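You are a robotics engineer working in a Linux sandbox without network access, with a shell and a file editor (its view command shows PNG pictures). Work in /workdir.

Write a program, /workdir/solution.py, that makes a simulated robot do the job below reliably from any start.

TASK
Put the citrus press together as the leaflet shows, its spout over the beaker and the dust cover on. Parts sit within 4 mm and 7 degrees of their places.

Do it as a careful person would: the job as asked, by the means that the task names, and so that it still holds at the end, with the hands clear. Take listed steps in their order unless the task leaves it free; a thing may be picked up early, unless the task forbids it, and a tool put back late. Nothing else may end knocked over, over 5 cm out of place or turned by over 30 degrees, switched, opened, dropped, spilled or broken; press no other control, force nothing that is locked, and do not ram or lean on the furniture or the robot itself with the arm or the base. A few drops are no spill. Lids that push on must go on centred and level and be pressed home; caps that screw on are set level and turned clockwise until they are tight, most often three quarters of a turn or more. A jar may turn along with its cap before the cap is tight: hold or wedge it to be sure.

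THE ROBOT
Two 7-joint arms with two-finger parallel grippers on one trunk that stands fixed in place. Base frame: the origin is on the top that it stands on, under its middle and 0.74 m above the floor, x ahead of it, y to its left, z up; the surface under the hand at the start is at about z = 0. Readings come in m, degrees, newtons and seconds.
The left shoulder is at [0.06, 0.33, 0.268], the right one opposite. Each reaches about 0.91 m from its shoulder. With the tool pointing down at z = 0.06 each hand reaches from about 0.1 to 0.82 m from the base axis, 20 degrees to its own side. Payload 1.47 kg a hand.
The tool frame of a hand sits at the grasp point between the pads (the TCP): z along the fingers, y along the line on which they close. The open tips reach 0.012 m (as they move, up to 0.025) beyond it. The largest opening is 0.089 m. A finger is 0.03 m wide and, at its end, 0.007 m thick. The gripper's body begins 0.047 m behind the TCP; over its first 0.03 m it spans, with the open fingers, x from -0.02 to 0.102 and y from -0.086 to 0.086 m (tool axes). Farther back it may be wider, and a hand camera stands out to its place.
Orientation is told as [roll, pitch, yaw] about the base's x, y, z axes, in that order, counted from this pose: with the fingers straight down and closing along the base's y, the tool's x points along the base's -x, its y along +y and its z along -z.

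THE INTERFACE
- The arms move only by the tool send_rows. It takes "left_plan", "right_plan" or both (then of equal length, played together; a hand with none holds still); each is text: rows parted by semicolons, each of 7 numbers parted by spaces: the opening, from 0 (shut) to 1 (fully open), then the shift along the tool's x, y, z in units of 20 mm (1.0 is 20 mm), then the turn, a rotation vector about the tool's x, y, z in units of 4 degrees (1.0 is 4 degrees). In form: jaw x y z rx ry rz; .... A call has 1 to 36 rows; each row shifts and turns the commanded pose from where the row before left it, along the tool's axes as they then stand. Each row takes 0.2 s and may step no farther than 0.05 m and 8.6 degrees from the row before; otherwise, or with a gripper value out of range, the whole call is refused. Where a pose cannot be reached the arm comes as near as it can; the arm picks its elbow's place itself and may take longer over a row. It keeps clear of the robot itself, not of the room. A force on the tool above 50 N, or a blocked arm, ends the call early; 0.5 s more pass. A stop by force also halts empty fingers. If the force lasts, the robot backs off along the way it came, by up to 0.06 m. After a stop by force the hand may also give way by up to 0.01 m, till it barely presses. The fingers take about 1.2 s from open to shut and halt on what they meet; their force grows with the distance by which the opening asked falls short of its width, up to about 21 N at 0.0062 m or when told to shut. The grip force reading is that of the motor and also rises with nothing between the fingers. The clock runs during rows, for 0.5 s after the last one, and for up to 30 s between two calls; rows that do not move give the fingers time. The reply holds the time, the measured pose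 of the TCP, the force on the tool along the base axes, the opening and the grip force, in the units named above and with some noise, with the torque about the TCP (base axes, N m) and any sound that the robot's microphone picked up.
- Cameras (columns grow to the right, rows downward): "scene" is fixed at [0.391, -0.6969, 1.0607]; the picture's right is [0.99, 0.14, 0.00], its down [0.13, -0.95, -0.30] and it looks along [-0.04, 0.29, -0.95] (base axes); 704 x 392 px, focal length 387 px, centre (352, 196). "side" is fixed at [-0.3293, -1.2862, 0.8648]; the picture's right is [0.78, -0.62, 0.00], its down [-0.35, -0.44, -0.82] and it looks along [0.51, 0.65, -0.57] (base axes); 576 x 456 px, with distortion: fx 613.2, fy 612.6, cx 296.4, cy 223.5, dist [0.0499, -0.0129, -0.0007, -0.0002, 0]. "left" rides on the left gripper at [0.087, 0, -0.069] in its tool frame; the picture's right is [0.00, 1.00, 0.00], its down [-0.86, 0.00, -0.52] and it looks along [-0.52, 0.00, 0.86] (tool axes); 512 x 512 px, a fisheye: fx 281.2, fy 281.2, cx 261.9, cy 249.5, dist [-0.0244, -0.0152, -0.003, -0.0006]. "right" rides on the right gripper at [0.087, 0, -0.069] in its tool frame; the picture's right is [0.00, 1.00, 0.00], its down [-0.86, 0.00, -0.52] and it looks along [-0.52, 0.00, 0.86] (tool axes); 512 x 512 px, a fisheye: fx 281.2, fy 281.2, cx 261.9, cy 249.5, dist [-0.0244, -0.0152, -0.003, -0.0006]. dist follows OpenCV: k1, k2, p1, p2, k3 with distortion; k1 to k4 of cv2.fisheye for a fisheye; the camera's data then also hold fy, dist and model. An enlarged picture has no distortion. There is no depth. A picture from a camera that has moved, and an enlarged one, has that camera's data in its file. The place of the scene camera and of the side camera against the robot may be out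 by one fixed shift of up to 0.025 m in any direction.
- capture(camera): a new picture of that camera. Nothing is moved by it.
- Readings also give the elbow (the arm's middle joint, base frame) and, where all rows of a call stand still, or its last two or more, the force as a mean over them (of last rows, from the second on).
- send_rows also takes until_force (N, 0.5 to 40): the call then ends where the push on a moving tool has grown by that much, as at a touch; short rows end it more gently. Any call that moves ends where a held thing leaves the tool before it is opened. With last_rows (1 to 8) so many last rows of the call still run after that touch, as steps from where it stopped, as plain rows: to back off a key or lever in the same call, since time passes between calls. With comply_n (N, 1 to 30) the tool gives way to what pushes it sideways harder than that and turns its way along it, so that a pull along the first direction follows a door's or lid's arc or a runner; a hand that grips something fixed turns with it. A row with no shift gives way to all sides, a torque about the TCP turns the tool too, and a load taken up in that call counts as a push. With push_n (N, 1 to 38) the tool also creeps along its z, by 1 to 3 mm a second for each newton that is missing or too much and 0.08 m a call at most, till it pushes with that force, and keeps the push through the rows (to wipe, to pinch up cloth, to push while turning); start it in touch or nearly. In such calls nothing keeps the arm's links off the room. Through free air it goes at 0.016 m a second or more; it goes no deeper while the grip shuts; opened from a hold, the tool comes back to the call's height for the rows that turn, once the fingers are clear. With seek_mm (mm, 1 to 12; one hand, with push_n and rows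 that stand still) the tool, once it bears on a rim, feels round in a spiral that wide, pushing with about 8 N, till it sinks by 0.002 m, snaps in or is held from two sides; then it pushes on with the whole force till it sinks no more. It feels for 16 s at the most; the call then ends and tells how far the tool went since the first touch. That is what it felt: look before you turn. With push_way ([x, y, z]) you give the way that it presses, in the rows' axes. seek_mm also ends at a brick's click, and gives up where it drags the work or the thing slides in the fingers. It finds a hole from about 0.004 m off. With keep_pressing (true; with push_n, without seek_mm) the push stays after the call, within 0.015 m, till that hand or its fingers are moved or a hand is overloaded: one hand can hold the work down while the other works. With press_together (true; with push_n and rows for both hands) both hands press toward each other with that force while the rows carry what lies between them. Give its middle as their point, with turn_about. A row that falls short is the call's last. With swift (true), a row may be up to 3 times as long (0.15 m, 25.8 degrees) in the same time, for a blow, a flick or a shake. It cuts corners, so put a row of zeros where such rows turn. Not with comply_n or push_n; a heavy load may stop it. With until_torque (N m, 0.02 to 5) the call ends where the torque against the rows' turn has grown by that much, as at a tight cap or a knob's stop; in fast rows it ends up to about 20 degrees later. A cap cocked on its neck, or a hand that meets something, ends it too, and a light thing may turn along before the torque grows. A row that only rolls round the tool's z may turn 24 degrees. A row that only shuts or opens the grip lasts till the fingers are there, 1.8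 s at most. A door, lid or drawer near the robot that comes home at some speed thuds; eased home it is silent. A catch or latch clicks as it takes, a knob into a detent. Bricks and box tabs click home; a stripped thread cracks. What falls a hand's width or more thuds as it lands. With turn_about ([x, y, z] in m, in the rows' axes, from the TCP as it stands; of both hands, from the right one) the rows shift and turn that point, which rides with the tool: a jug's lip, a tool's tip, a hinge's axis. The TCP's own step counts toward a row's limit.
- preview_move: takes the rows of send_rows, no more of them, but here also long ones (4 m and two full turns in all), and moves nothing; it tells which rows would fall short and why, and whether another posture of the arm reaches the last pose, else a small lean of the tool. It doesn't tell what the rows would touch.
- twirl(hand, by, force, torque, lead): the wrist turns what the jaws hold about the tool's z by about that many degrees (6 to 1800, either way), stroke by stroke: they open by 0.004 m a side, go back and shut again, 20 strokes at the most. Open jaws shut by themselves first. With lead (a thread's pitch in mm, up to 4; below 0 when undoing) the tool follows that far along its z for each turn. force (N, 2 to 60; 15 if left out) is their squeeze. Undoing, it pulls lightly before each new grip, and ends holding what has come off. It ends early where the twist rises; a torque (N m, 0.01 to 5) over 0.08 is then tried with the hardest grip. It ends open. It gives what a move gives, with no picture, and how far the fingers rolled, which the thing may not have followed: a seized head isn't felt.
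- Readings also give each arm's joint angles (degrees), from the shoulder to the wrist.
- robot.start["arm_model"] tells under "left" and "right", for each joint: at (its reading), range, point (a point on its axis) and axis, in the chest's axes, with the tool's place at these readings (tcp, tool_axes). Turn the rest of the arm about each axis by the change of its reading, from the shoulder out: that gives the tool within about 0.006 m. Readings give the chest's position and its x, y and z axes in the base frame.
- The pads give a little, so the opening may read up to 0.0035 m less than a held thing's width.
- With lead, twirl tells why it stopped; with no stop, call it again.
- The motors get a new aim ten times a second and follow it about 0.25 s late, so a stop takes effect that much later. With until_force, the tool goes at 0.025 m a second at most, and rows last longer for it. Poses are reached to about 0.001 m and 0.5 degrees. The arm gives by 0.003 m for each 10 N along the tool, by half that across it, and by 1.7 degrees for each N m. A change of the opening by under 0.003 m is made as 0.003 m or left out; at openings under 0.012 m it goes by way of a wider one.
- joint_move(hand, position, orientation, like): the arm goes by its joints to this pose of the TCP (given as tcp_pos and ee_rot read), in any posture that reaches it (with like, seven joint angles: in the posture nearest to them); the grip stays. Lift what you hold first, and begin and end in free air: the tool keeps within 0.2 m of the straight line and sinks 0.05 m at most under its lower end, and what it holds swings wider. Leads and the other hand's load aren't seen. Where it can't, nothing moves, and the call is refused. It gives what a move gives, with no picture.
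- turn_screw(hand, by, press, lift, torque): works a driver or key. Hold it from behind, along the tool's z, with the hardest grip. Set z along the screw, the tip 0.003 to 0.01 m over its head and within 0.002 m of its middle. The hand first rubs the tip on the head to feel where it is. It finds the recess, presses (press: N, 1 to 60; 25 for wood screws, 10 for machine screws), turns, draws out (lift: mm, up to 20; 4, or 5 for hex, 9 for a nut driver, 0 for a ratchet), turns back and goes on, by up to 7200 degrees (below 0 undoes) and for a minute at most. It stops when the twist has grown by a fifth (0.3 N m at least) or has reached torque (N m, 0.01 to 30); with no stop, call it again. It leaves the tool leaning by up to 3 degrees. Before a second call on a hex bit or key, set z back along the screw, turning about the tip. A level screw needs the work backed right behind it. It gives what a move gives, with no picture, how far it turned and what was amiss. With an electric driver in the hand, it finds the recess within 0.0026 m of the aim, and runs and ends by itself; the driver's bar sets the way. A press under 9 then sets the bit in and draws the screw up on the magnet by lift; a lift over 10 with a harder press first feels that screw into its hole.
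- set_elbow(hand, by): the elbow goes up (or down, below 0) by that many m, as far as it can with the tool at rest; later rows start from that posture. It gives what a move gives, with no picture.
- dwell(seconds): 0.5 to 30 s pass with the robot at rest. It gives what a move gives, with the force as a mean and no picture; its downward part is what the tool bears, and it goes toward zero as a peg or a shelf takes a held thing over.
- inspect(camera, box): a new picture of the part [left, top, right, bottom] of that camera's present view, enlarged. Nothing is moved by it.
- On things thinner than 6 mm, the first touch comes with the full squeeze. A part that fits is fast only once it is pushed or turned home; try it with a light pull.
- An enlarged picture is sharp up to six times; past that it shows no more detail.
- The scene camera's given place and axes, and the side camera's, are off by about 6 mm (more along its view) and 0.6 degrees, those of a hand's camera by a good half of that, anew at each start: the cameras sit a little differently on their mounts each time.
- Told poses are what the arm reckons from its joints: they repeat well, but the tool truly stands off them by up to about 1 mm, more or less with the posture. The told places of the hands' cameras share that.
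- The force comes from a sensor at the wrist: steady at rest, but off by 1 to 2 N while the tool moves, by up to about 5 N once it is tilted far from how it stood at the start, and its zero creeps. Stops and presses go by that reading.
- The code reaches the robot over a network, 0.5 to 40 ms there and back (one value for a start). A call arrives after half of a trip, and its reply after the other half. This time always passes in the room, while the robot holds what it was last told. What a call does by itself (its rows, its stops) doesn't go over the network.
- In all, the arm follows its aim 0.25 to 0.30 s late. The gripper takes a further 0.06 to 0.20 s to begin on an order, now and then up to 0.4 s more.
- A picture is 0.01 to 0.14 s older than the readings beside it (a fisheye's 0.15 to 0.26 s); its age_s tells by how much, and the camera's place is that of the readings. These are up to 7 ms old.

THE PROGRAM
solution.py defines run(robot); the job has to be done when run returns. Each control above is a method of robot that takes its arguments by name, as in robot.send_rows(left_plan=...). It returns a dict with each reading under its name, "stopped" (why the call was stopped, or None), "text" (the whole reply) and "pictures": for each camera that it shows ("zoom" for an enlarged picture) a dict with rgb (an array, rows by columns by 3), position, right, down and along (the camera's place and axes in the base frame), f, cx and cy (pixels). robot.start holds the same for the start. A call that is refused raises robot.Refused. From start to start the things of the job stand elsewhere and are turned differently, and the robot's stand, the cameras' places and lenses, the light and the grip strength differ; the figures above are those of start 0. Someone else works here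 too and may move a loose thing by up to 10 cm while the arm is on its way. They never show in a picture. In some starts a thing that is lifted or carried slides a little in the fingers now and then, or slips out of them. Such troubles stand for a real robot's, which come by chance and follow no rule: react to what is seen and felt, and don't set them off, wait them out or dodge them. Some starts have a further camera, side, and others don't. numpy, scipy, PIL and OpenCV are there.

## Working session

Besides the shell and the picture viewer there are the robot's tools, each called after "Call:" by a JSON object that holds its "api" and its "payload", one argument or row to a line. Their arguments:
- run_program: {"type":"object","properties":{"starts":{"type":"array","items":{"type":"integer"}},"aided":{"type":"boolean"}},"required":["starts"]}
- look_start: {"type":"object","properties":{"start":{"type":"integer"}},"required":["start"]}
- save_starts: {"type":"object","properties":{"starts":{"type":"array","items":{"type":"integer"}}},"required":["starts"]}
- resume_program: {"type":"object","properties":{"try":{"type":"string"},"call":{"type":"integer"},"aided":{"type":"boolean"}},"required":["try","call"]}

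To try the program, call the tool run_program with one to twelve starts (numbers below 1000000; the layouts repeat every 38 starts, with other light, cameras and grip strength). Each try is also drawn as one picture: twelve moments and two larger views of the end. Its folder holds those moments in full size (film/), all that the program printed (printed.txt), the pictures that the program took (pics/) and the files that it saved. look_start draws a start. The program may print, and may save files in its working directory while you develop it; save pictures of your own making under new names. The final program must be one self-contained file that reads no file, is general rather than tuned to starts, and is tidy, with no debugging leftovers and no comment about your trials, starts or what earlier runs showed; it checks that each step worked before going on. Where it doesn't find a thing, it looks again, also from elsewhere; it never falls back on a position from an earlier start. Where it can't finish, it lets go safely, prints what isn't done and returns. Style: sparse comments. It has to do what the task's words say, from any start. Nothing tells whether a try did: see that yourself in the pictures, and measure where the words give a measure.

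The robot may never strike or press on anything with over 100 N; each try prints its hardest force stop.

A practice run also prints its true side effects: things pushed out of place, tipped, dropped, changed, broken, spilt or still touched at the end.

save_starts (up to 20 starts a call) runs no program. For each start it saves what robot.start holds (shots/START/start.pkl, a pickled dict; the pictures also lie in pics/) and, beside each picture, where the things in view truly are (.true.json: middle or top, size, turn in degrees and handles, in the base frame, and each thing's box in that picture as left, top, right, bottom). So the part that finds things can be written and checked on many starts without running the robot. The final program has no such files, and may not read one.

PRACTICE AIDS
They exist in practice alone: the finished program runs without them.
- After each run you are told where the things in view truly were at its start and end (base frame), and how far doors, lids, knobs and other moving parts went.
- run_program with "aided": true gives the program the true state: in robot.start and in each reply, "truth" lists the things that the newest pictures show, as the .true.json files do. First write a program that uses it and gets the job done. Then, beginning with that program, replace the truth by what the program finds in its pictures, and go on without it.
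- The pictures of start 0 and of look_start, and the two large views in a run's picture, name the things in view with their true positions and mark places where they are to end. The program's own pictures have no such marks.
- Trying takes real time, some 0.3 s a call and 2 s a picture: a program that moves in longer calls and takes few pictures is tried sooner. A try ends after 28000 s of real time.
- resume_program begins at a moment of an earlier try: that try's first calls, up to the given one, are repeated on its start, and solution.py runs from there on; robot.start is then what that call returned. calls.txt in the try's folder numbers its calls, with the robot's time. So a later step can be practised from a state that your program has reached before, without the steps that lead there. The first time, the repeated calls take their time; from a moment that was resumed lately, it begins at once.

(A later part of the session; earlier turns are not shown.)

```bash
cd /workdir; ls; wc -l src/* dev/*; cat src/10_geom.py src/20_parts.py
```

```text
dev
pics
runs
shots
solution.py
src
start0
tmp
  294 src/10_geom.py
  117 src/20_parts.py
  257 src/30_vision.py
  182 src/40_arm.py
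  172 src/45_plan.py
   25 dev/data.py
   11 dev/e1.py
   23 dev/e2.py
   37 dev/e3.py
   29 dev/e4.py
   25 dev/e5.py
   12 dev/e6.py
   19 dev/hook.py
   29 dev/lay.py
   84 dev/lib0.py
   47 dev/measure.py
   13 dev/mont.py
   10 dev/pk2png.py
   18 dev/shapes0.py
   14 dev/t_detect.py
   14 dev/t_easel.py
   22 dev/t_plan.py
   11 dev/unproj.py
 1465 total
import collections
import itertools
import math

import cv2
import numpy as np
from scipy.optimize import least_squares
from scipy.spatial.transform import Rotation

MM = 0.001
SIDES = ('left', 'right')


# ---------------------------------------------------------------- poses

def frame(x=0.0, y=0.0, z=0.0, yaw=0.0):
    c, s = math.cos(math.radians(yaw)), math.sin(math.radians(yaw))
    return np.array([[c, -s, 0, x], [s, c, 0, y], [0, 0, 1, z], [0, 0, 0, 1.0]])


def twist(v):
    """Pose from a shift (m) and a rotation vector (rad)."""
    T = np.eye(4)
    T[:3, :3] = cv2.Rodrigues(np.array(v[3:], float))[0]
    T[:3, 3] = v[:3]
    return T


def turn(axis, degrees):
    return twist([0, 0, 0, *(np.radians(degrees) * np.eye(3)['xyz'.index(axis)])])


def inv(T):
    U = np.eye(4)
    U[:3, :3] = T[:3, :3].T
    U[:3, 3] = -T[:3, :3].T @ T[:3, 3]
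    return U


def apply(T, P):
    return np.asarray(P) @ T[:3, :3].T + T[:3, 3]


def norm(v):
    return np.linalg.norm(v, axis=-1)


def wrap(a, period=360.0):
    return (a + period / 2) % period - period / 2


def yaw_of(T):
    return math.degrees(math.atan2(T[1, 0] - T[0, 1], T[0, 0] + T[1, 1]))


def tilt_of(T):
    return math.degrees(math.acos(np.clip(T[2, 2], -1, 1)))


def gap(A, B):
    """Distance (m) and angle (degrees) between two poses."""
    c = (np.trace(A[:3, :3].T @ B[:3, :3]) - 1) / 2
    return norm(A[:3, 3] - B[:3, 3]), math.degrees(math.acos(np.clip(c, -1, 1)))


# ---------------------------------------------------------------- shapes

class Shape:
    """Turned profiles (x, y, [(r, z), ...]) and tapered blocks (x, y, z0, z1, hx0, hy0, hx1, hy1), in mm.

    Blocks listed as marks are drawn but hide nothing."""

    def __init__(self, turned=(), blocks=(), marks=(), step=2.5):
        self.segments, self.planes, self.rings, lines = [], [], [], []
        for x, y, profile in turned:
            p = np.array(profile, float) * MM
            d = np.diff(p, axis=0)
            n = np.column_stack([d[:, 1], -d[:, 0]]) / norm(d)[:, None]
            closed = np.allclose(p[0], p[-1])
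            for i in range(len(d)):
                self.segments.append([x * MM, y * MM, *p[i], *p[i + 1], *n[i]])
                if p[i, 0] > 0 and (i or closed):
                    self.rings.append([x * MM, y * MM, *p[i], *n[i - 1], *n[i]])
        for k, (x, y, z0, z1, *half) in enumerate([*blocks, *marks]):
            half = (half * 2)[:4]
            signs = np.array([[1, 1], [-1, 1], [-1, -1], [1, -1]])
            lo = np.column_stack([signs * half[:2] + (x, y), [z0] * 4]) * MM
            hi = np.column_stack([signs * half[2:] + (x, y), [z1] * 4]) * MM
            lines += [(c[i - 1], c[i]) for c in (lo, hi) for i in range(4)] + list(zip(lo, hi))
            if k < len(blocks):
                n = np.cross(np.roll(lo, -1, 0) - lo, hi - lo)
                n = np.vstack([n / norm(n)[:, None], [0, 0, -1], [0, 0, 1]])
                self.planes.append(np.column_stack([n, (n * np.vstack([lo, lo[:1], hi[:1]])).sum(1)]))
        self.segments = np.array(self.segments).reshape(-1, 8)
        self.planes = np.array(self.planes).reshape(-1, 6, 4)
        self.step = step * MM
        P, D, outline = [np.zeros((0, 3))], [np.zeros((0, 3))], [np.zeros((0, 2, 3))]
        for a, b in lines:
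            if norm(b - a) > 2.5 * MM:
                p, d = self.along(a, b)
                P, D, outline = P + [p], D + [d], outline + [np.zeros((len(p), 2, 3))]
        for x, y, r, z, *n in self.rings:
            a = np.linspace(0, 2 * np.pi, int(np.clip(2 * np.pi * r / self.step, 16, 96)), endpoint=False)
            c, s, o = np.cos(a), np.sin(a), np.ones(len(a))
            P.append(np.column_stack([x + r * c, y + r * s, z * o]))
            D.append(np.column_stack([-s, c, 0 * o]))
            smooth = n[0] * n[2] + n[1] * n[3] > 0.85
            outline.append(smooth * np.stack([np.column_stack([u * c, u * s, v * o]) for u, v in (n[:2], n[2:])], 1))
        self.points, self.tangents, self.faces = np.vstack(P), np.vstack(D), np.vstack(outline)
        lo, hi = self.points.min(0), self.points.max(0)
        self.middle = (lo + hi) / 2
        self.radius = norm(self.points - self.middle).max()

    def along(self, a, b):
        n = int(np.clip(round(norm(b - a) / self.step), 2, 30))
        return a + np.outer((np.arange(n) + 0.5) / n, b - a), np.tile((b - a) / norm(b - a), (n, 1))

    def edges(self, eye):
        """Points and directions of the creases and of the outline as seen from eye."""
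        facing = (self.faces * (eye - self.points)[:, None]).sum(2)
        keep = facing[:, 0] * facing[:, 1] <= 0
        P, D = [self.points[keep]], [self.tangents[keep]]
        for x, y, r0, z0, r1, z1, nr, nz in self.segments:
            if abs(nr) < 0.05 or nr < 0 or abs(z1 - z0) < 2.5 * MM:
                continue
            c = (r0 - nz / nr * (eye[2] - z0)) / max(math.hypot(eye[0] - x, eye[1] - y), 1e-6)
            if abs(c) < 1:
                for side in (-1, 1):
                    a = math.atan2(eye[1] - y, eye[0] - x) + side * math.acos(c)
                    ends = [np.array([x + r * math.cos(a), y + r * math.sin(a), z]) for r, z in ((r0, z0), (r1, z1))]
                    p, d = self.along(*ends)
                    P, D = P + [p], D + [d]
        return np.vstack(P), np.vstack(D)

    def cast(self, eye, rays):
        """Distance from eye along each unit ray to the first surface."""
        best = np.full(len(rays), np.inf)
        to = self.middle - eye
        near = np.flatnonzero(to @ to - (rays @ to) ** 2 < self.radius ** 2)
        d = rays[near]
        dx, dy, dz = d.T[:, :, None]
        hits = [np.full((len(d), 1), np.inf)]
        with np.errstate(all='ignore'):
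            if len(self.segments):
                x, y, r0, z0, r1, z1 = self.segments.T[:6]
                ox, oy, flat = eye[0] - x, eye[1] - y, z0 == z1
                t = (z0 - eye[2]) / dz
                r = np.hypot(ox + t * dx, oy + t * dy)
                hits.append(np.where(flat & ((r - r0) * (r - r1) <= 0), t, np.inf))
                k = (r1 - r0) / (z1 - z0)
                e = r0 + k * (eye[2] - z0)
                a, b = dx * dx + dy * dy - (k * dz) ** 2, ox * dx + oy * dy - e * k * dz
                root = np.sqrt(b * b - a * (ox * ox + oy * oy - e * e))
                for t in ((-b - root) / a, (-b + root) / a):
                    z = eye[2] + t * dz
                    hits.append(np.where(~flat & ((z - z0) * (z - z1) <= 0), t, np.inf))
            if len(self.planes):
                slope = np.einsum('ni,bfi->nbf', d, self.planes[..., :3]) + 1e-12
                t = (self.planes[..., 3] - self.planes[..., :3] @ eye) / slope
                enter, leave = np.where(slope < 0, t, -np.inf).max(2), np.where(slope > 0, t, np.inf).min(2)
                hits.append(np.where(enter < leave, enter, np.inf))
        t = np.hstack(hits)
        best[near] = np.where(t > 0, t, np.inf).min(1)
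        return best


def depth_to(bodies, eye, rays):
    """Distance along rays (base frame) to the nearest of the (shape, pose) bodies."""
    best = np.full(len(rays), np.inf)
    for shape, T in bodies:
        best = np.minimum(best, shape.cast(apply(inv(T), eye), rays @ T[:3, :3]))
    return best


def covered(view, bodies):
    """A mask of the pixels that the bodies take up."""
    uv = np.mgrid[2:view.w:4, 2:view.h:4].T
    hit = np.isfinite(depth_to(bodies, view.eye, view.rays(uv.reshape(-1, 2)))).reshape(uv.shape[:2])
    return cv2.resize(hit.astype(np.uint8), (view.w, view.h))


# ---------------------------------------------------------------- pictures

class View:
    def __init__(self, picture, mount=np.eye(4), hand=(), side=None):
        self.hand, self.side = list(hand), side
        self.rgb = np.ascontiguousarray(picture['rgb'])
        self.h, self.w = self.rgb.shape[:2]
        self.told = np.eye(4)
        self.told[:3] = np.column_stack([picture[k] for k in ('right', 'down', 'along', 'position')])
        u, _, vt = np.linalg.svd(self.told[:3, :3])
        self.told[:3, :3] = u @ vt
        self.f = np.array([picture['f'], picture.get('fy', picture['f'])])
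        self.centre = np.array([picture['cx'], picture['cy']]) - 0.5
        self.fisheye = picture.get('model') == 'fisheye'
        self.k = list(picture['dist']) if picture.get('dist') is not None else [0.0] * 4
        self.fields = {}
        self.set_mount(mount)

    def set_mount(self, mount):
        self.pose = self.told @ mount
        self.eye = self.pose[:3, 3]

    def project(self, P):
        q = (np.asarray(P) - self.eye) @ self.pose[:3, :3]
        r = np.hypot(q[..., 0], q[..., 1]) + 1e-12
        if self.fisheye:
            a = np.minimum(np.arctan2(r, q[..., 2]), 1.45)
            s = a * (1 + sum(k * a ** (2 * i + 2) for i, k in enumerate(self.k)))
        else:
            a = np.minimum(r / np.maximum(q[..., 2], 1e-6), 1.5 if self.k[0] else 50)
            s = a * (1 + self.k[0] * a ** 2 + self.k[1] * a ** 4)
        return q[..., :2] * (s / r)[..., None] * self.f + self.centre

    def rays(self, uv):
        q = (np.asarray(uv, float) - self.centre) / self.f
        s = norm(q) + 1e-12
        a = s.copy()
        for _ in range(8):
            a = s / np.maximum(1 + sum(k * a ** (2 * i + 2) for i, k in enumerate(self.k[:4 if self.fisheye else 2])), 0.7)
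        a = a if self.fisheye else np.arctan(a)
        d = np.concatenate([q * (np.sin(a) / s)[..., None], np.cos(a)[..., None]], -1)
        return d @ self.pose[:3, :3].T

    def on_plane(self, uv, z):
        d = self.rays(uv)
        return self.eye + d * ((z - self.eye[2]) / np.minimum(d[..., 2], -0.02))[..., None]

    def inside(self, uv, margin=3):
        ok = (uv.min(-1) >= margin) & (uv[..., 0] < self.w - 1 - margin) & (uv[..., 1] < self.h - 1 - margin)
        return ok & (norm(uv - self.centre) < 0.54 * self.w - margin) if self.fisheye else ok

    def scale(self, P):
        """Pixels a metre at P."""
        return self.f[0] / norm(np.asarray(P) - self.eye)

    def unhidden(self):
        """A mask of the pixels that the gripper leaves free."""
        if 'free' not in self.fields:
            self.fields['free'] = 1 - cv2.dilate(covered(self, self.hand), np.ones((9, 9)))
        return self.fields['free']

    def gradients(self):
        if 'g' not in self.fields:
            g = cv2.GaussianBlur(np.log(self.rgb.astype(np.float32) + 25), (0, 0), 0.9)
            gx, gy = (cv2.Sobel(g, cv2.CV_32F, *d, scale=0.125) for d in ((1, 0), (0, 1)))
            self.fields['g'] = gx, gy, float(np.median(np.sqrt((gx * gx + gy * gy).sum(2))[::3, ::3])) + 0.002
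        return self.fields['g']

    def grain(self, blur):
        """Edge direction as a doubled angle, its length saturating with contrast."""
        key = round(2 * math.log2(max(blur, 0.7)))
        if key not in self.fields:
            gx, gy, noise = self.gradients()
            xx, yy, xy = (gx * gx).sum(2), (gy * gy).sum(2), (gx * gy).sum(2)
            field = np.dstack([xx - yy, 2 * xy]) / (xx + yy + (4 * noise) ** 2)[..., None]
            self.fields[key] = cv2.GaussianBlur(field, (0, 0), 2 ** (key / 2))
        return self.fields[key]

    def sample(self, image, uv):
        flat = uv.reshape(-1, 2).astype(np.float32)
        n = len(flat)
        grid = np.resize(flat, (max(1, -(-n // 1024)), 1024, 2)) if n else np.zeros((1, 1, 2), np.float32)
        out = cv2.remap(image, grid, None, cv2.INTER_LINEAR)
        return out.reshape(-1, *image.shape[2:])[:n].reshape(*uv.shape[:-1], *image.shape[2:])

    def visible_edges(self, shape, T, hiding=()):
        """The shape's edge points and directions (own frame) that this view can see."""
        P, D = shape.edges(apply(inv(T), self.eye))
        W = apply(T, P)
        keep = self.inside(self.project(W)) & (W[:, 2] > -2 * MM)
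        P, D, W = P[keep], D[keep], W[keep]
        dist = norm(W - self.eye)
        keep = depth_to([(shape, T), *self.hand, *hiding], self.eye, (W - self.eye) / dist[:, None]) > dist - 0.4 * MM
        return P[keep], D[keep]

    def normals(self, T, P, D):
        uv = self.project(apply(T, P))
        t = self.project(apply(T, P + 0.2 * MM * D)) - uv
        return uv, np.column_stack([-t[:, 1], t[:, 0]]) / (norm(t)[:, None] + 1e-9)

    def match(self, uv, n, reach):
        """For each point the likeliest edge along its normal: offset in pixels and weight."""
        gx, gy, noise = self.gradients()
        s = np.arange(-math.ceil(reach) - 1, math.ceil(reach) + 2)
        at = uv[:, None] + s[None, :, None] * n[:, None]
        x, y, nx, ny = self.sample(gx, at), self.sample(gy, at), n[:, :1, None], n[:, 1:, None]
        e, cross = norm(x * nx + y * ny), norm(y * nx - x * ny)
        a, m, b = e[:, :-2], e[:, 1:-1], e[:, 2:]
        offset = s[1:-1] + np.clip(0.5 * (a - b) / np.minimum(a - 2 * m + b, -1e-9), -0.5, 0.5)
        good = (m >= a) & (m > b) & (m > 2 * noise) & (cross[:, 1:-1] < 0.5 * m) & (abs(offset) < reach)
        strength = good * m / (m + 6 * noise)
        pick = np.arange(len(uv)), (strength * np.exp(-2 * (offset / reach) ** 2)).argmax(1)
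        return offset[pick], strength[pick]


# ---------------------------------------------------------------- the kit (mm)

def solid(*profile):
    return 0, 0, [(0, 0), *profile]


SHAPES = {
    'base': Shape(
        [solid((62, 0), (62, 10), (61, 10), (61, 91), (61.1, 91), (61.1, 95), (30, 95), (30, 101), (28, 103), (0, 103)),
         (0, -102, [(0, 0), (40, 0), (40, 12), (37, 12), (35.8, 10), (35.8, 5), (0, 5)])],
        [(0, 0, 103, 111.5, 4, 4), (0, 0, 111.5, 113, 4, 4, 2.5, 2.5), (14.2, -55.7, 95, 102, 3, 3),
         (-14.2, -55.7, 95, 102, 3, 3)]),
    'dish': Shape([solid((35, 0), (35, 19), (31, 19), (31, 4), (0, 4))]),
    'beaker': Shape([solid((28, 0), (28.6, 64.5), (27.1, 66), (25.4, 66), (25, 4), (0, 4))]),
    'spindle': Shape([solid((9, 0), (9, 30), (8, 31), (0, 31))],
                     [(0, 0, 31, 51.5, 5, 5), (0, 0, 51.5, 53, 5, 5, 3.5, 3.5)], step=1.5),
    'bowl': Shape([(0, 0, [(10, 9), (62, 9), (62, 45), (58, 45), (58, 13), (14.5, 13), (14.5, 31), (10, 31), (10, 9)])],
                  [(0, -80.5, 3, 6, 9.9, 19.5), (8.4, -80.5, 6, 16.5, 1.5, 19.5), (-8.4, -80.5, 6, 16.5, 1.5, 19.5)]),
    'strainer': Shape([(0, 0, [(10.3, 0), (56, 0), (56, 28.5), (54.7, 30), (52, 30), (52, 4), (10.3, 4), (10.3, 0)])]),
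    'paddle': Shape([solid((13, 0), (13, 12), (0, 12))], [(0, 0, 0.5, 11.4, 46, 2)], [(0, 0, 12, 12, 5.4, 5.4)], 1.8),
    'small cone': Shape([solid((24, 0), (24, 3), (20, 3), (20, 13), (17.6, 20), (11.5, 30), (2, 38), (0, 38))]),
    'large cone': Shape([solid((28.5, 0), (28.5, 13), (24.4, 24), (16.5, 36), (1, 48), (0, 48))]),
    'cover': Shape([solid((61.5, 0), (61.5, 42), (43, 65), (11, 65), (11, 70), (12.8, 70), (12.8, 85), (11.8, 86),
                          (0, 86))]),
}
PAINTED = {**SHAPES, 'cover': Shape([(0, 0, [(0, 70), (12.8, 70), (12.8, 86), (0, 86)])]),
           'base': Shape([solid((61, 0), (61, 95), (0, 95))])}
LEAFLET = Shape(blocks=[(0, 0, 0, 297, 210, 1)], step=10)

# colour, the radius of its patch, how far the patch's middle may lie off, turns to try
Part = collections.namedtuple('Part', 'colour blob slack yaws')
PARTS = {
    'base': Part('dark', 60, 35, range(0, 360, 12)),
    'dish': Part('green', 35, 14, [0]),
    'beaker': Part('blue', 32, 14, [0]),
    'spindle': Part('dark', 10, 12, range(0, 90, 15)),
    'bowl': Part('cream', 60, 30, range(0, 360, 12)),
    'strainer': Part('metal', 50, 30, [0]),
    'paddle': Part('green', 14, 12, range(0, 180, 10)),
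    'small cone': Part('yellow', 22, 10, [0]),
    'large cone': Part('orange', 28, 10, [0]),
    'cover': Part('dark', 14, 10, [0]),
}

# In the leaflet's order: y and z of the seat on the base, the height where the part first meets it, its symmetry.
Seat = collections.namedtuple('Seat', 'y z entry period')
SEATS = {
    'dish': Seat(-102, 5, 12, 15),
    'beaker': Seat(-102, 9, 24, 15),
    'spindle': Seat(0, 103, 113, 90),
    'bowl': Seat(0, 95, 156, 360),
    'strainer': Seat(0, 126, 156, 15),
    'paddle': Seat(0, 134, 156, 180),
    'small cone': Seat(0, 146, 156, 15),
    'large cone': Seat(0, 149, 184, 15),
    'cover': Seat(0, 140, 197, 15),
}

# the pinch's distance from the axis, its width, the lowest place for the fingertips, the hand's turns
Pinch = collections.namedtuple('Pinch', 'y width floor yaws')
ANY_WAY = range(0, 360, 15)
PINCHES = {
    'dish': [Pinch(31.1, 7.9, 9.5, ANY_WAY), Pinch(-31.1, 7.9, 9.5, ANY_WAY), Pinch(0, 70, 9.5, ANY_WAY)],
    'beaker': [Pinch(0, 57, 42, ANY_WAY)],
    'spindle': [Pinch(0, 10, 33.5, range(0, 360, 90))],
    'bowl': [Pinch(0, 29, 16, ANY_WAY)],
    'strainer': [Pinch(52.9, 6.2, 16.5, ANY_WAY), Pinch(-52.9, 6.2, 16.5, ANY_WAY)],
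    'paddle': [Pinch(0, 26, 2, (0, 15, 165, 180, 195, 345))],
    'small cone': [Pinch(0, 40, 4.5, ANY_WAY)],
    'large cone': [Pinch(0, 57, 2, ANY_WAY)],
    'cover': [Pinch(0, 25.6, 69, ANY_WAY)],
}

# upright posts (x, y, radius, top) that cover the parts that one post fits badly
POSTS = {
    'base': [(0, 0, 62, 103), (0, 0, 7, 113), (0, -102, 40, 12)],
    'bowl': [(0, 0, 62, 45), (0, -72, 12, 17), (0, -91, 13, 17)],
    'paddle': [(0, 0, 13, 12)] + [(x, 0, 6, 12) for x in (-41, -30, -19, 19, 30, 41)],
    'cover': [(0, 0, 62, 52), (0, 0, 52, 65), (0, 0, 13, 86)],
}


def seat_of(name):
    return frame(0, SEATS[name].y * MM, SEATS[name].z * MM)


# ---------------------------------------------------------------- the gripper

def tip_reach(width):
    """How far the fingertips stand beyond the tool point."""
    return math.sqrt(0.055 ** 2 - (width / 2 - 0.0085) ** 2) - 0.03


def knuckle(width):
    return [np.interp(width, [0, 0.036, 0.062, 0.089], v) for v in ([49, 64, 73, 84], [-38, -45, -53, -63])]


def gripper_shape(width):
    h, tip, (ky, kz) = width / 2 / MM, tip_reach(width) / MM, knuckle(width)
    blocks = [(0, 0, -200, -47, 34, 50, 22, 50)]
    for s in (-1, 1):
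        blocks += [(0, s * (h + 3.5), tip - 9, tip + 1, 16, 4.5), (0, s * (h + 6), tip - 40, tip - 9, 16, 7),
                   (0, s * (h + 7), -50, tip - 34, 20, 24, 19, 12), (0, s * (ky - 18), kz - 10, kz + 14, 16, 22)]
    return Shape(blocks=blocks, step=100)


def gripper_balls(width):
    """Spheres (x, y, z, radius) that cover the hand; the first 12 are the fingers."""
    h, tip, (ky, kz) = width / 2 / MM, tip_reach(width) / MM, knuckle(width)
    balls = [(x, s * (h + r), tip - z, r) for s in (-1, 1) for x in (-11, 11) for r, z in ((4, 4), (6, 15), (7, 30))]
    balls += [(0, s * (h + 7 + f * (ky - h - 17)), tip - 40 + f * (kz - tip + 40), 17) for s in (-1, 1) for f in (0, 0.5, 1)]
    balls += [(0, y, z, r) for y in (-27, 0, 27) for z, r in ((-69, 26), (-95, 30), (-120, 33))]
    balls += [(0, 0, z, 50) for z in (-160, -200, -240, -280)]
    balls += [(87, 0, -75, 21), (60, 0, -97, 13), (-45, 0, -88, 22), (-45, 0, -108, 22)]
    return np.array(balls) * MM
```

```bash
cd /workdir; cat src/30_vision.py
```

```text
# ---------------------------------------------------------------- seeing

TABLE = np.array([[-0.04, -1.0], [0.72, 1.0]])
FLAT = np.array([20 * MM, 20 * MM, 0, 0, 0, 0.5])
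MOUNT_PLAY = np.array([4 * MM] * 3 + [0.008] * 3)
ARM_PLAY = np.array([0.15 * MM] * 3 + [0.0003] * 3)


def ramp(v, a, b):
    return np.clip((v - a) / (b - a), 0, 1)


# red and blue against green, brightness (all as logs against the table) and texture
COLOURS = {
    'dark': lambda r, b, l, t: ramp(l, -0.2, -0.7) * ramp(abs(r) + abs(b), 0.45, 0.3),
    'green': lambda r, b, l, t: ramp(r, -0.06, -0.18) * ramp(b, -0.06, -0.2),
    'blue': lambda r, b, l, t: ramp(r, -0.1, -0.22) * ramp(b, -0.03, 0.05),
    'yellow': lambda r, b, l, t: ramp(b, -0.3, -0.7) * ramp(r, -0.15, 0) * ramp(r, 0.42, 0.3),
    'orange': lambda r, b, l, t: ramp(b, -0.3, -0.6) * ramp(r, 0.28, 0.42),
    'cream': lambda r, b, l, t: ramp(b, -0.02, -0.08) * ramp(b, -0.35, -0.25) * ramp(l, -0.4, 0) * ramp(r, -0.08, 0),
    'metal': lambda r, b, l, t: ramp(t, 0.25, 0.6) * ramp(abs(r) + abs(b), 0.25, 0.12) * ramp(l, -0.9, -0.5),
    'vivid': lambda r, b, l, t: np.maximum(ramp(np.hypot(r, b), 0.25, 0.45), ramp(l, -0.7, -0.95)),
}


def grid(lo, hi, step):
    x, y = np.meshgrid(np.arange(lo[0], hi[0] + 1e-9, step), np.arange(lo[1], hi[1] + 1e-9, step), indexing='ij')
    return np.stack([x, y, 0 * x], -1)


def on_table(P):
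    return (P[..., :2] > TABLE[0]).all(-1) & (P[..., :2] < TABLE[1]).all(-1)


def spun(T, yaw, point=(0, 0, 0)):
    """T turned about the upright through one of its points."""
    A = frame(*apply(T, point))
    return A @ frame(yaw=yaw) @ inv(A) @ T


def nudged(T, x, axes=np.eye(4), point=(0, 0, 0)):
    """T shifted and turned about one of its points, along the given axes."""
    A = axes.copy()
    A[:3, 3] = apply(T, point)
    return A @ twist(x) @ inv(A) @ T


def tint(view):
    if 'tint' not in view.fields:
        L = np.log(cv2.GaussianBlur(view.rgb.astype(np.float32), (0, 0), 1.0) + 10)
        uv = grid((4, 4), (view.w, view.h), 12)[..., :2].reshape(-1, 2)
        bare = view.inside(uv) & on_table(view.on_plane(uv, 0)) & (view.sample(view.unhidden(), uv) > 0)
        L -= np.median(view.sample(L, uv[bare] if bare.any() else uv), 0)
        gx, gy, noise = view.gradients()
        e = norm(np.hypot(gx, gy))
        texture = cv2.GaussianBlur(e / (e + 3 * noise), (0, 0), 3)
        view.fields['tint'] = L[..., 0] - L[..., 1], L[..., 2] - L[..., 1], L.mean(2), texture
    return view.fields['tint']


def colour_map(view, colour):
    if colour not in view.fields:
        view.fields[colour] = COLOURS[colour](*tint(view)).astype(np.float32)
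    return view.fields[colour]


def in_sight(view, P, hiding=()):
    d = norm(P - view.eye)
    return view.inside(view.project(P)) & (depth_to([*view.hand, *hiding], view.eye, (P - view.eye) / d[:, None]) > d)


def colour_match(view, name, T, hiding=()):
    """How much of the part's outline is filled with its colour, less the share of that colour just outside."""
    shape, middle = PAINTED[name], apply(T, PAINTED[name].middle)
    r = 1.5 * shape.radius * view.scale(middle)
    uv = (view.project(middle) + grid((-r, -r), (r, r), r / 20)[..., :2])
    rays = view.rays(uv.reshape(-1, 2))
    own = depth_to([(shape, T)], view.eye, rays).reshape(uv.shape[:2])
    other = depth_to([*view.hand, *hiding], view.eye, rays).reshape(uv.shape[:2])
    body = np.isfinite(own).astype(np.uint8)
    inner = (own < other) & view.inside(uv)
    outer = (cv2.dilate(body, np.ones((7, 7))) > cv2.dilate(body, np.ones((3, 3)))) & np.isinf(other) & view.inside(uv)
    if inner.sum() < 0.3 * body.sum() + 1:
        return 0.0
    value = view.sample(colour_map(view, PARTS[name].colour), uv)
    return max(0.0, value[inner].mean() - 0.7 * value[outer].sum() / (outer.sum() + 1))


def search(views, shape, T, radius, step, yaws=(0,), hiding=()):
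    """For each turn, the shift over the table where the edges agree best: (score, pose), best first."""
    shifts = grid((-radius, -radius), (radius, radius), step).reshape(-1, 1, 3)
    found = []
    for yaw in yaws:
        U, score = spun(T, yaw, shape.middle * (tilt_of(T) > 45)), np.zeros(len(shifts))
        for view in views:
            P, D = view.visible_edges(shape, U, hiding)
            skip = len(P) // (40000 // len(shifts) + 40) + 1
            n = view.normals(U, P[::skip], D[::skip])[1]
            want = np.column_stack([n[:, 0] ** 2 - n[:, 1] ** 2, 2 * n[:, 0] * n[:, 1]])
            field = view.grain(0.6 * step * view.scale(apply(T, shape.middle)))
            score += skip * ((view.sample(field, view.project(apply(U, P[::skip]) + shifts)) * want).sum(2) - 0.04).sum(1)
        found.append((score.max(), frame(*shifts[score.argmax(), 0]) @ U))
    return sorted(found, key=lambda f: -f[0])


def adjust(sightings, sigma, reaches):
    """The parameters (about 0, by sigma) that lay the shapes' edges on those seen, and the share found of each.

    A sighting is (view, shape, what hides it, the indices of its parameters, their map to its pose)."""
    sigma = np.array(sigma, float)
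    x = np.zeros(len(sigma))
    for reach in reaches:
        H, g, support = np.eye(len(x)), -x, []
        for view, shape, hiding, index, pose in sightings:
            T = pose((x * sigma)[index])
            P, D = view.visible_edges(shape, T, hiding)
            scale = view.scale(apply(T, shape.middle))
            uv, n = view.normals(T, P, D)
            pixels = max(reach * scale, 1.6)
            offset, strength = view.match(uv, n, pixels)
            J = np.zeros((len(P), len(x)))
            for i in np.array(index)[sigma[index] > 0]:
                moved = pose((x * sigma + 1e-5 * (np.arange(len(x)) == i))[index])
                J[:, i] = ((view.project(apply(moved, P)) - uv) * n).sum(1) * sigma[i] / 1e-5
            w = strength / (1 + (offset / (0.4 * pixels)) ** 2) / (1 + (0.5 * MM * scale) ** 2)
            H, g = H + J.T @ (J * w[:, None]), g + J.T @ (w * offset)
            support.append((np.sqrt(strength) * (abs(offset) < 0.7 + 0.35 * MM * scale)).sum() / (len(P) + 8))
        x += np.linalg.solve(H, g)
    return x * sigma, np.array(support)


def fit(views, shape, T, hiding=(), sigma=FLAT, reach=3 * MM, axes=np.eye(4), point=(0, 0, 0)):
    """The pose near T that the edges show, and their share that supports it in each view."""
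    x, support = adjust([(v, shape, hiding, list(range(6)), lambda x: nudged(T, x, axes, point)) for v in views],
                        sigma, np.geomspace(reach, 0.7 * MM, 6))
    return nudged(T, x, axes, point), support


def calibrate(sightings, poses):
    """How each hand's camera sits on its mount, from (view, name) sightings of things that stood still."""
    names, views = sorted({n for _, n in sightings}), list(dict.fromkeys(v for v, _ in sightings))
    blocks = [*SIDES, *names, *views]
    sigma = [MOUNT_PLAY] * len(SIDES) + [FLAT] * len(names) + [ARM_PLAY] * len(views)

    def sighting(view, name):
        def pose(x):
            return view.pose @ inv(view.told @ twist(x[:6] + x[12:])) @ nudged(poses[name], x[6:12])
        return view, SHAPES[name], (), [6 * blocks.index(b) + i for b in (view.side, name, view) for i in range(6)], pose

    x = adjust([sighting(*s) for s in sightings], np.concatenate(sigma), np.geomspace(9 * MM, 0.7 * MM, 10))[0]
    x = x.reshape(-1, 6)
    return {side: twist(x[i]) for i, side in enumerate(SIDES)}, {n: nudged(poses[n], x[blocks.index(n)]) for n in names}


def seeds(view, name, height, count):
    """Places on the table where the part's colour gathers."""
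    part, step = PARTS[name], 4 * MM
    G = grid(*TABLE, step) + (0, 0, height)
    uv = view.project(G)
    value = view.sample(colour_map(view, part.colour) * view.unhidden(), uv) * view.inside(uv)
    size = part.blob * MM / step
    value = cv2.GaussianBlur(value, (0, 0), 0.5 * size) - 0.8 * cv2.GaussianBlur(value, (0, 0), 1.3 * size)
    peaks = (value >= cv2.dilate(value, np.ones((int(size) * 2 + 1,) * 2))) & (value > 0.06)
    return G[peaks][np.argsort(-value[peaks])][:count] * (1, 1, 0)


def judge(views, name, T, radius, yaws, hiding=()):
    """How well the part matches, in the views that show the place, at its best pose near T; and that pose."""
    shape, middle = SHAPES[name], apply(T, PAINTED[name].middle)
    views = [v for v in views if in_sight(v, middle + 0.01 * np.vstack([np.eye(3), -np.eye(3)]), hiding).sum() > 3]
    if not views:
        return 0.0, T
    step = max(radius / 7, 1.2 / max(v.scale(middle) for v in views))
    T = search(views, shape, T, radius, step, yaws, hiding)[0][1]
    if max(colour_match(v, name, T, hiding) for v in views) < 0.08:
        return 0.0, T
    T, support = fit(views, shape, T, hiding, reach=max(1.5 * step, 3 * MM))
    weight = np.array([v.scale(middle) for v in views]) ** 4
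    return np.average(support * np.sqrt([colour_match(v, name, T, hiding) for v in views]), weights=weight), T


def turns(name, T):
    return PARTS[name].yaws if tilt_of(T) < 10 or tilt_of(T) > 170 else range(0, 360, 15)


def detect(view, name, rests=(np.eye(4),), hiding=()):
    """Every likely pose of the part in one picture: (quality, pose, view)."""
    found = []
    for rest in rests:
        middle = apply(rest, PAINTED[name].middle)
        for p in seeds(view, name, middle[2], 2 if PARTS[name].blob > 40 else 5):
            T = frame(*(p - middle * (1, 1, 0))) @ rest
            found.append((*judge([view], name, T, PARTS[name].slack * MM, turns(name, rest), hiding), view))
    return [f for f in found if f[0] > 0.12]


def clusters(name, found):
    """Sightings grouped by place, the weightiest group first and each with its best sighting first."""
    groups = []
    for f in sorted(found, key=lambda f: -f[0]):
        for group in groups:
            d, a = norm(apply(f[1] - group[0][1], PAINTED[name].middle)), abs(tilt_of(f[1]) - tilt_of(group[0][1]))
            if d < 0.02 and a < 20:
                group.append(f)
                break
        else:
            groups.append([f])
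    return sorted(groups, key=lambda g: -sum(f[0] ** 2 * 0.7 ** i for i, f in enumerate(g)))


def ranked(views, name, groups, hiding=()):
    """The groups' poses, judged in all views together: (quality, pose), best first."""
    return sorted((judge(views, name, g[0][1], 10 * MM, turns(name, g[0][1]), hiding) for g in groups[:4]),
                  key=lambda f: -f[0])


def bare_in(view, P, bodies):
    """Which points the view shows with neither the gripper nor the bodies there or close by."""
    uv, free = view.project(P), view.unhidden() * (1 - cv2.dilate(covered(view, bodies), np.ones((7, 7))))
    return view.inside(uv) & (view.sample(free, uv) > 0)


def find_easels(views, bodies):
    """Where the leaflets stand: the middle of each one's foot, its y pointing to the back."""
    step = 4 * MM
    G = grid((0.3, -1.2), (0.7, 1.2), step)
    rise, looks = np.zeros(G.shape[:2]), np.zeros(G.shape[:2])
    for view in views:
        paper, table = (view.sample(tint(view)[2], view.project(G + d)) for d in ((0.003, 0, 0.006), (-0.009, 0, 0)))
        weight = bare_in(view, G, bodies) * view.scale(G) ** 4
        rise, looks = rise + weight * ramp(paper - table, 0.05, 0.2), looks + weight
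    foot = np.where(looks > 0, rise / (looks + 1e-9), 0.3)
    j, lines, easels = np.arange(105), [], []
    for yaw in range(-12, 13):
        kernel = np.zeros((31, len(j)))
        kernel[15 - np.round((j - 52) * math.tan(math.radians(yaw))).astype(int), j] = 1 / len(j)
        lines.append(cv2.filter2D(foot, -1, kernel, borderType=cv2.BORDER_CONSTANT))
    lines = np.array(lines)
    while lines.max() > 0.55:
        k, i, j = np.unravel_index(lines.argmax(), lines.shape)
        lines[:, :, max(0, j - 100):j + 100] = 0
        T = frame(*G[i, j], k - 12 - 90) @ turn('x', -30)
        easels.append(fit(views, LEAFLET, T, bodies, reach=15 * MM)[0] @ turn('x', 30))
    return easels


def find_clutter(views, bodies):
    """Spots where something that is none of the given bodies stands up from the table."""
    G = (grid(*TABLE, 0.01) + (0, 0, 0.05)).reshape(-1, 3)
    looks, marks = np.zeros(len(G)), np.zeros(len(G))
    for view in views:
        seen = bare_in(view, G, bodies) & (norm(G - view.eye) < 1.7 * (view.eye[2] - 0.05))
        vivid = cv2.dilate(colour_map(view, 'vivid'), np.ones((5, 5)))
        looks, marks = looks + seen, marks + seen * (view.sample(vivid, view.project(G)) > 0.5)
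    return G[(marks >= 2) & (marks > 0.6 * looks), :2]
```

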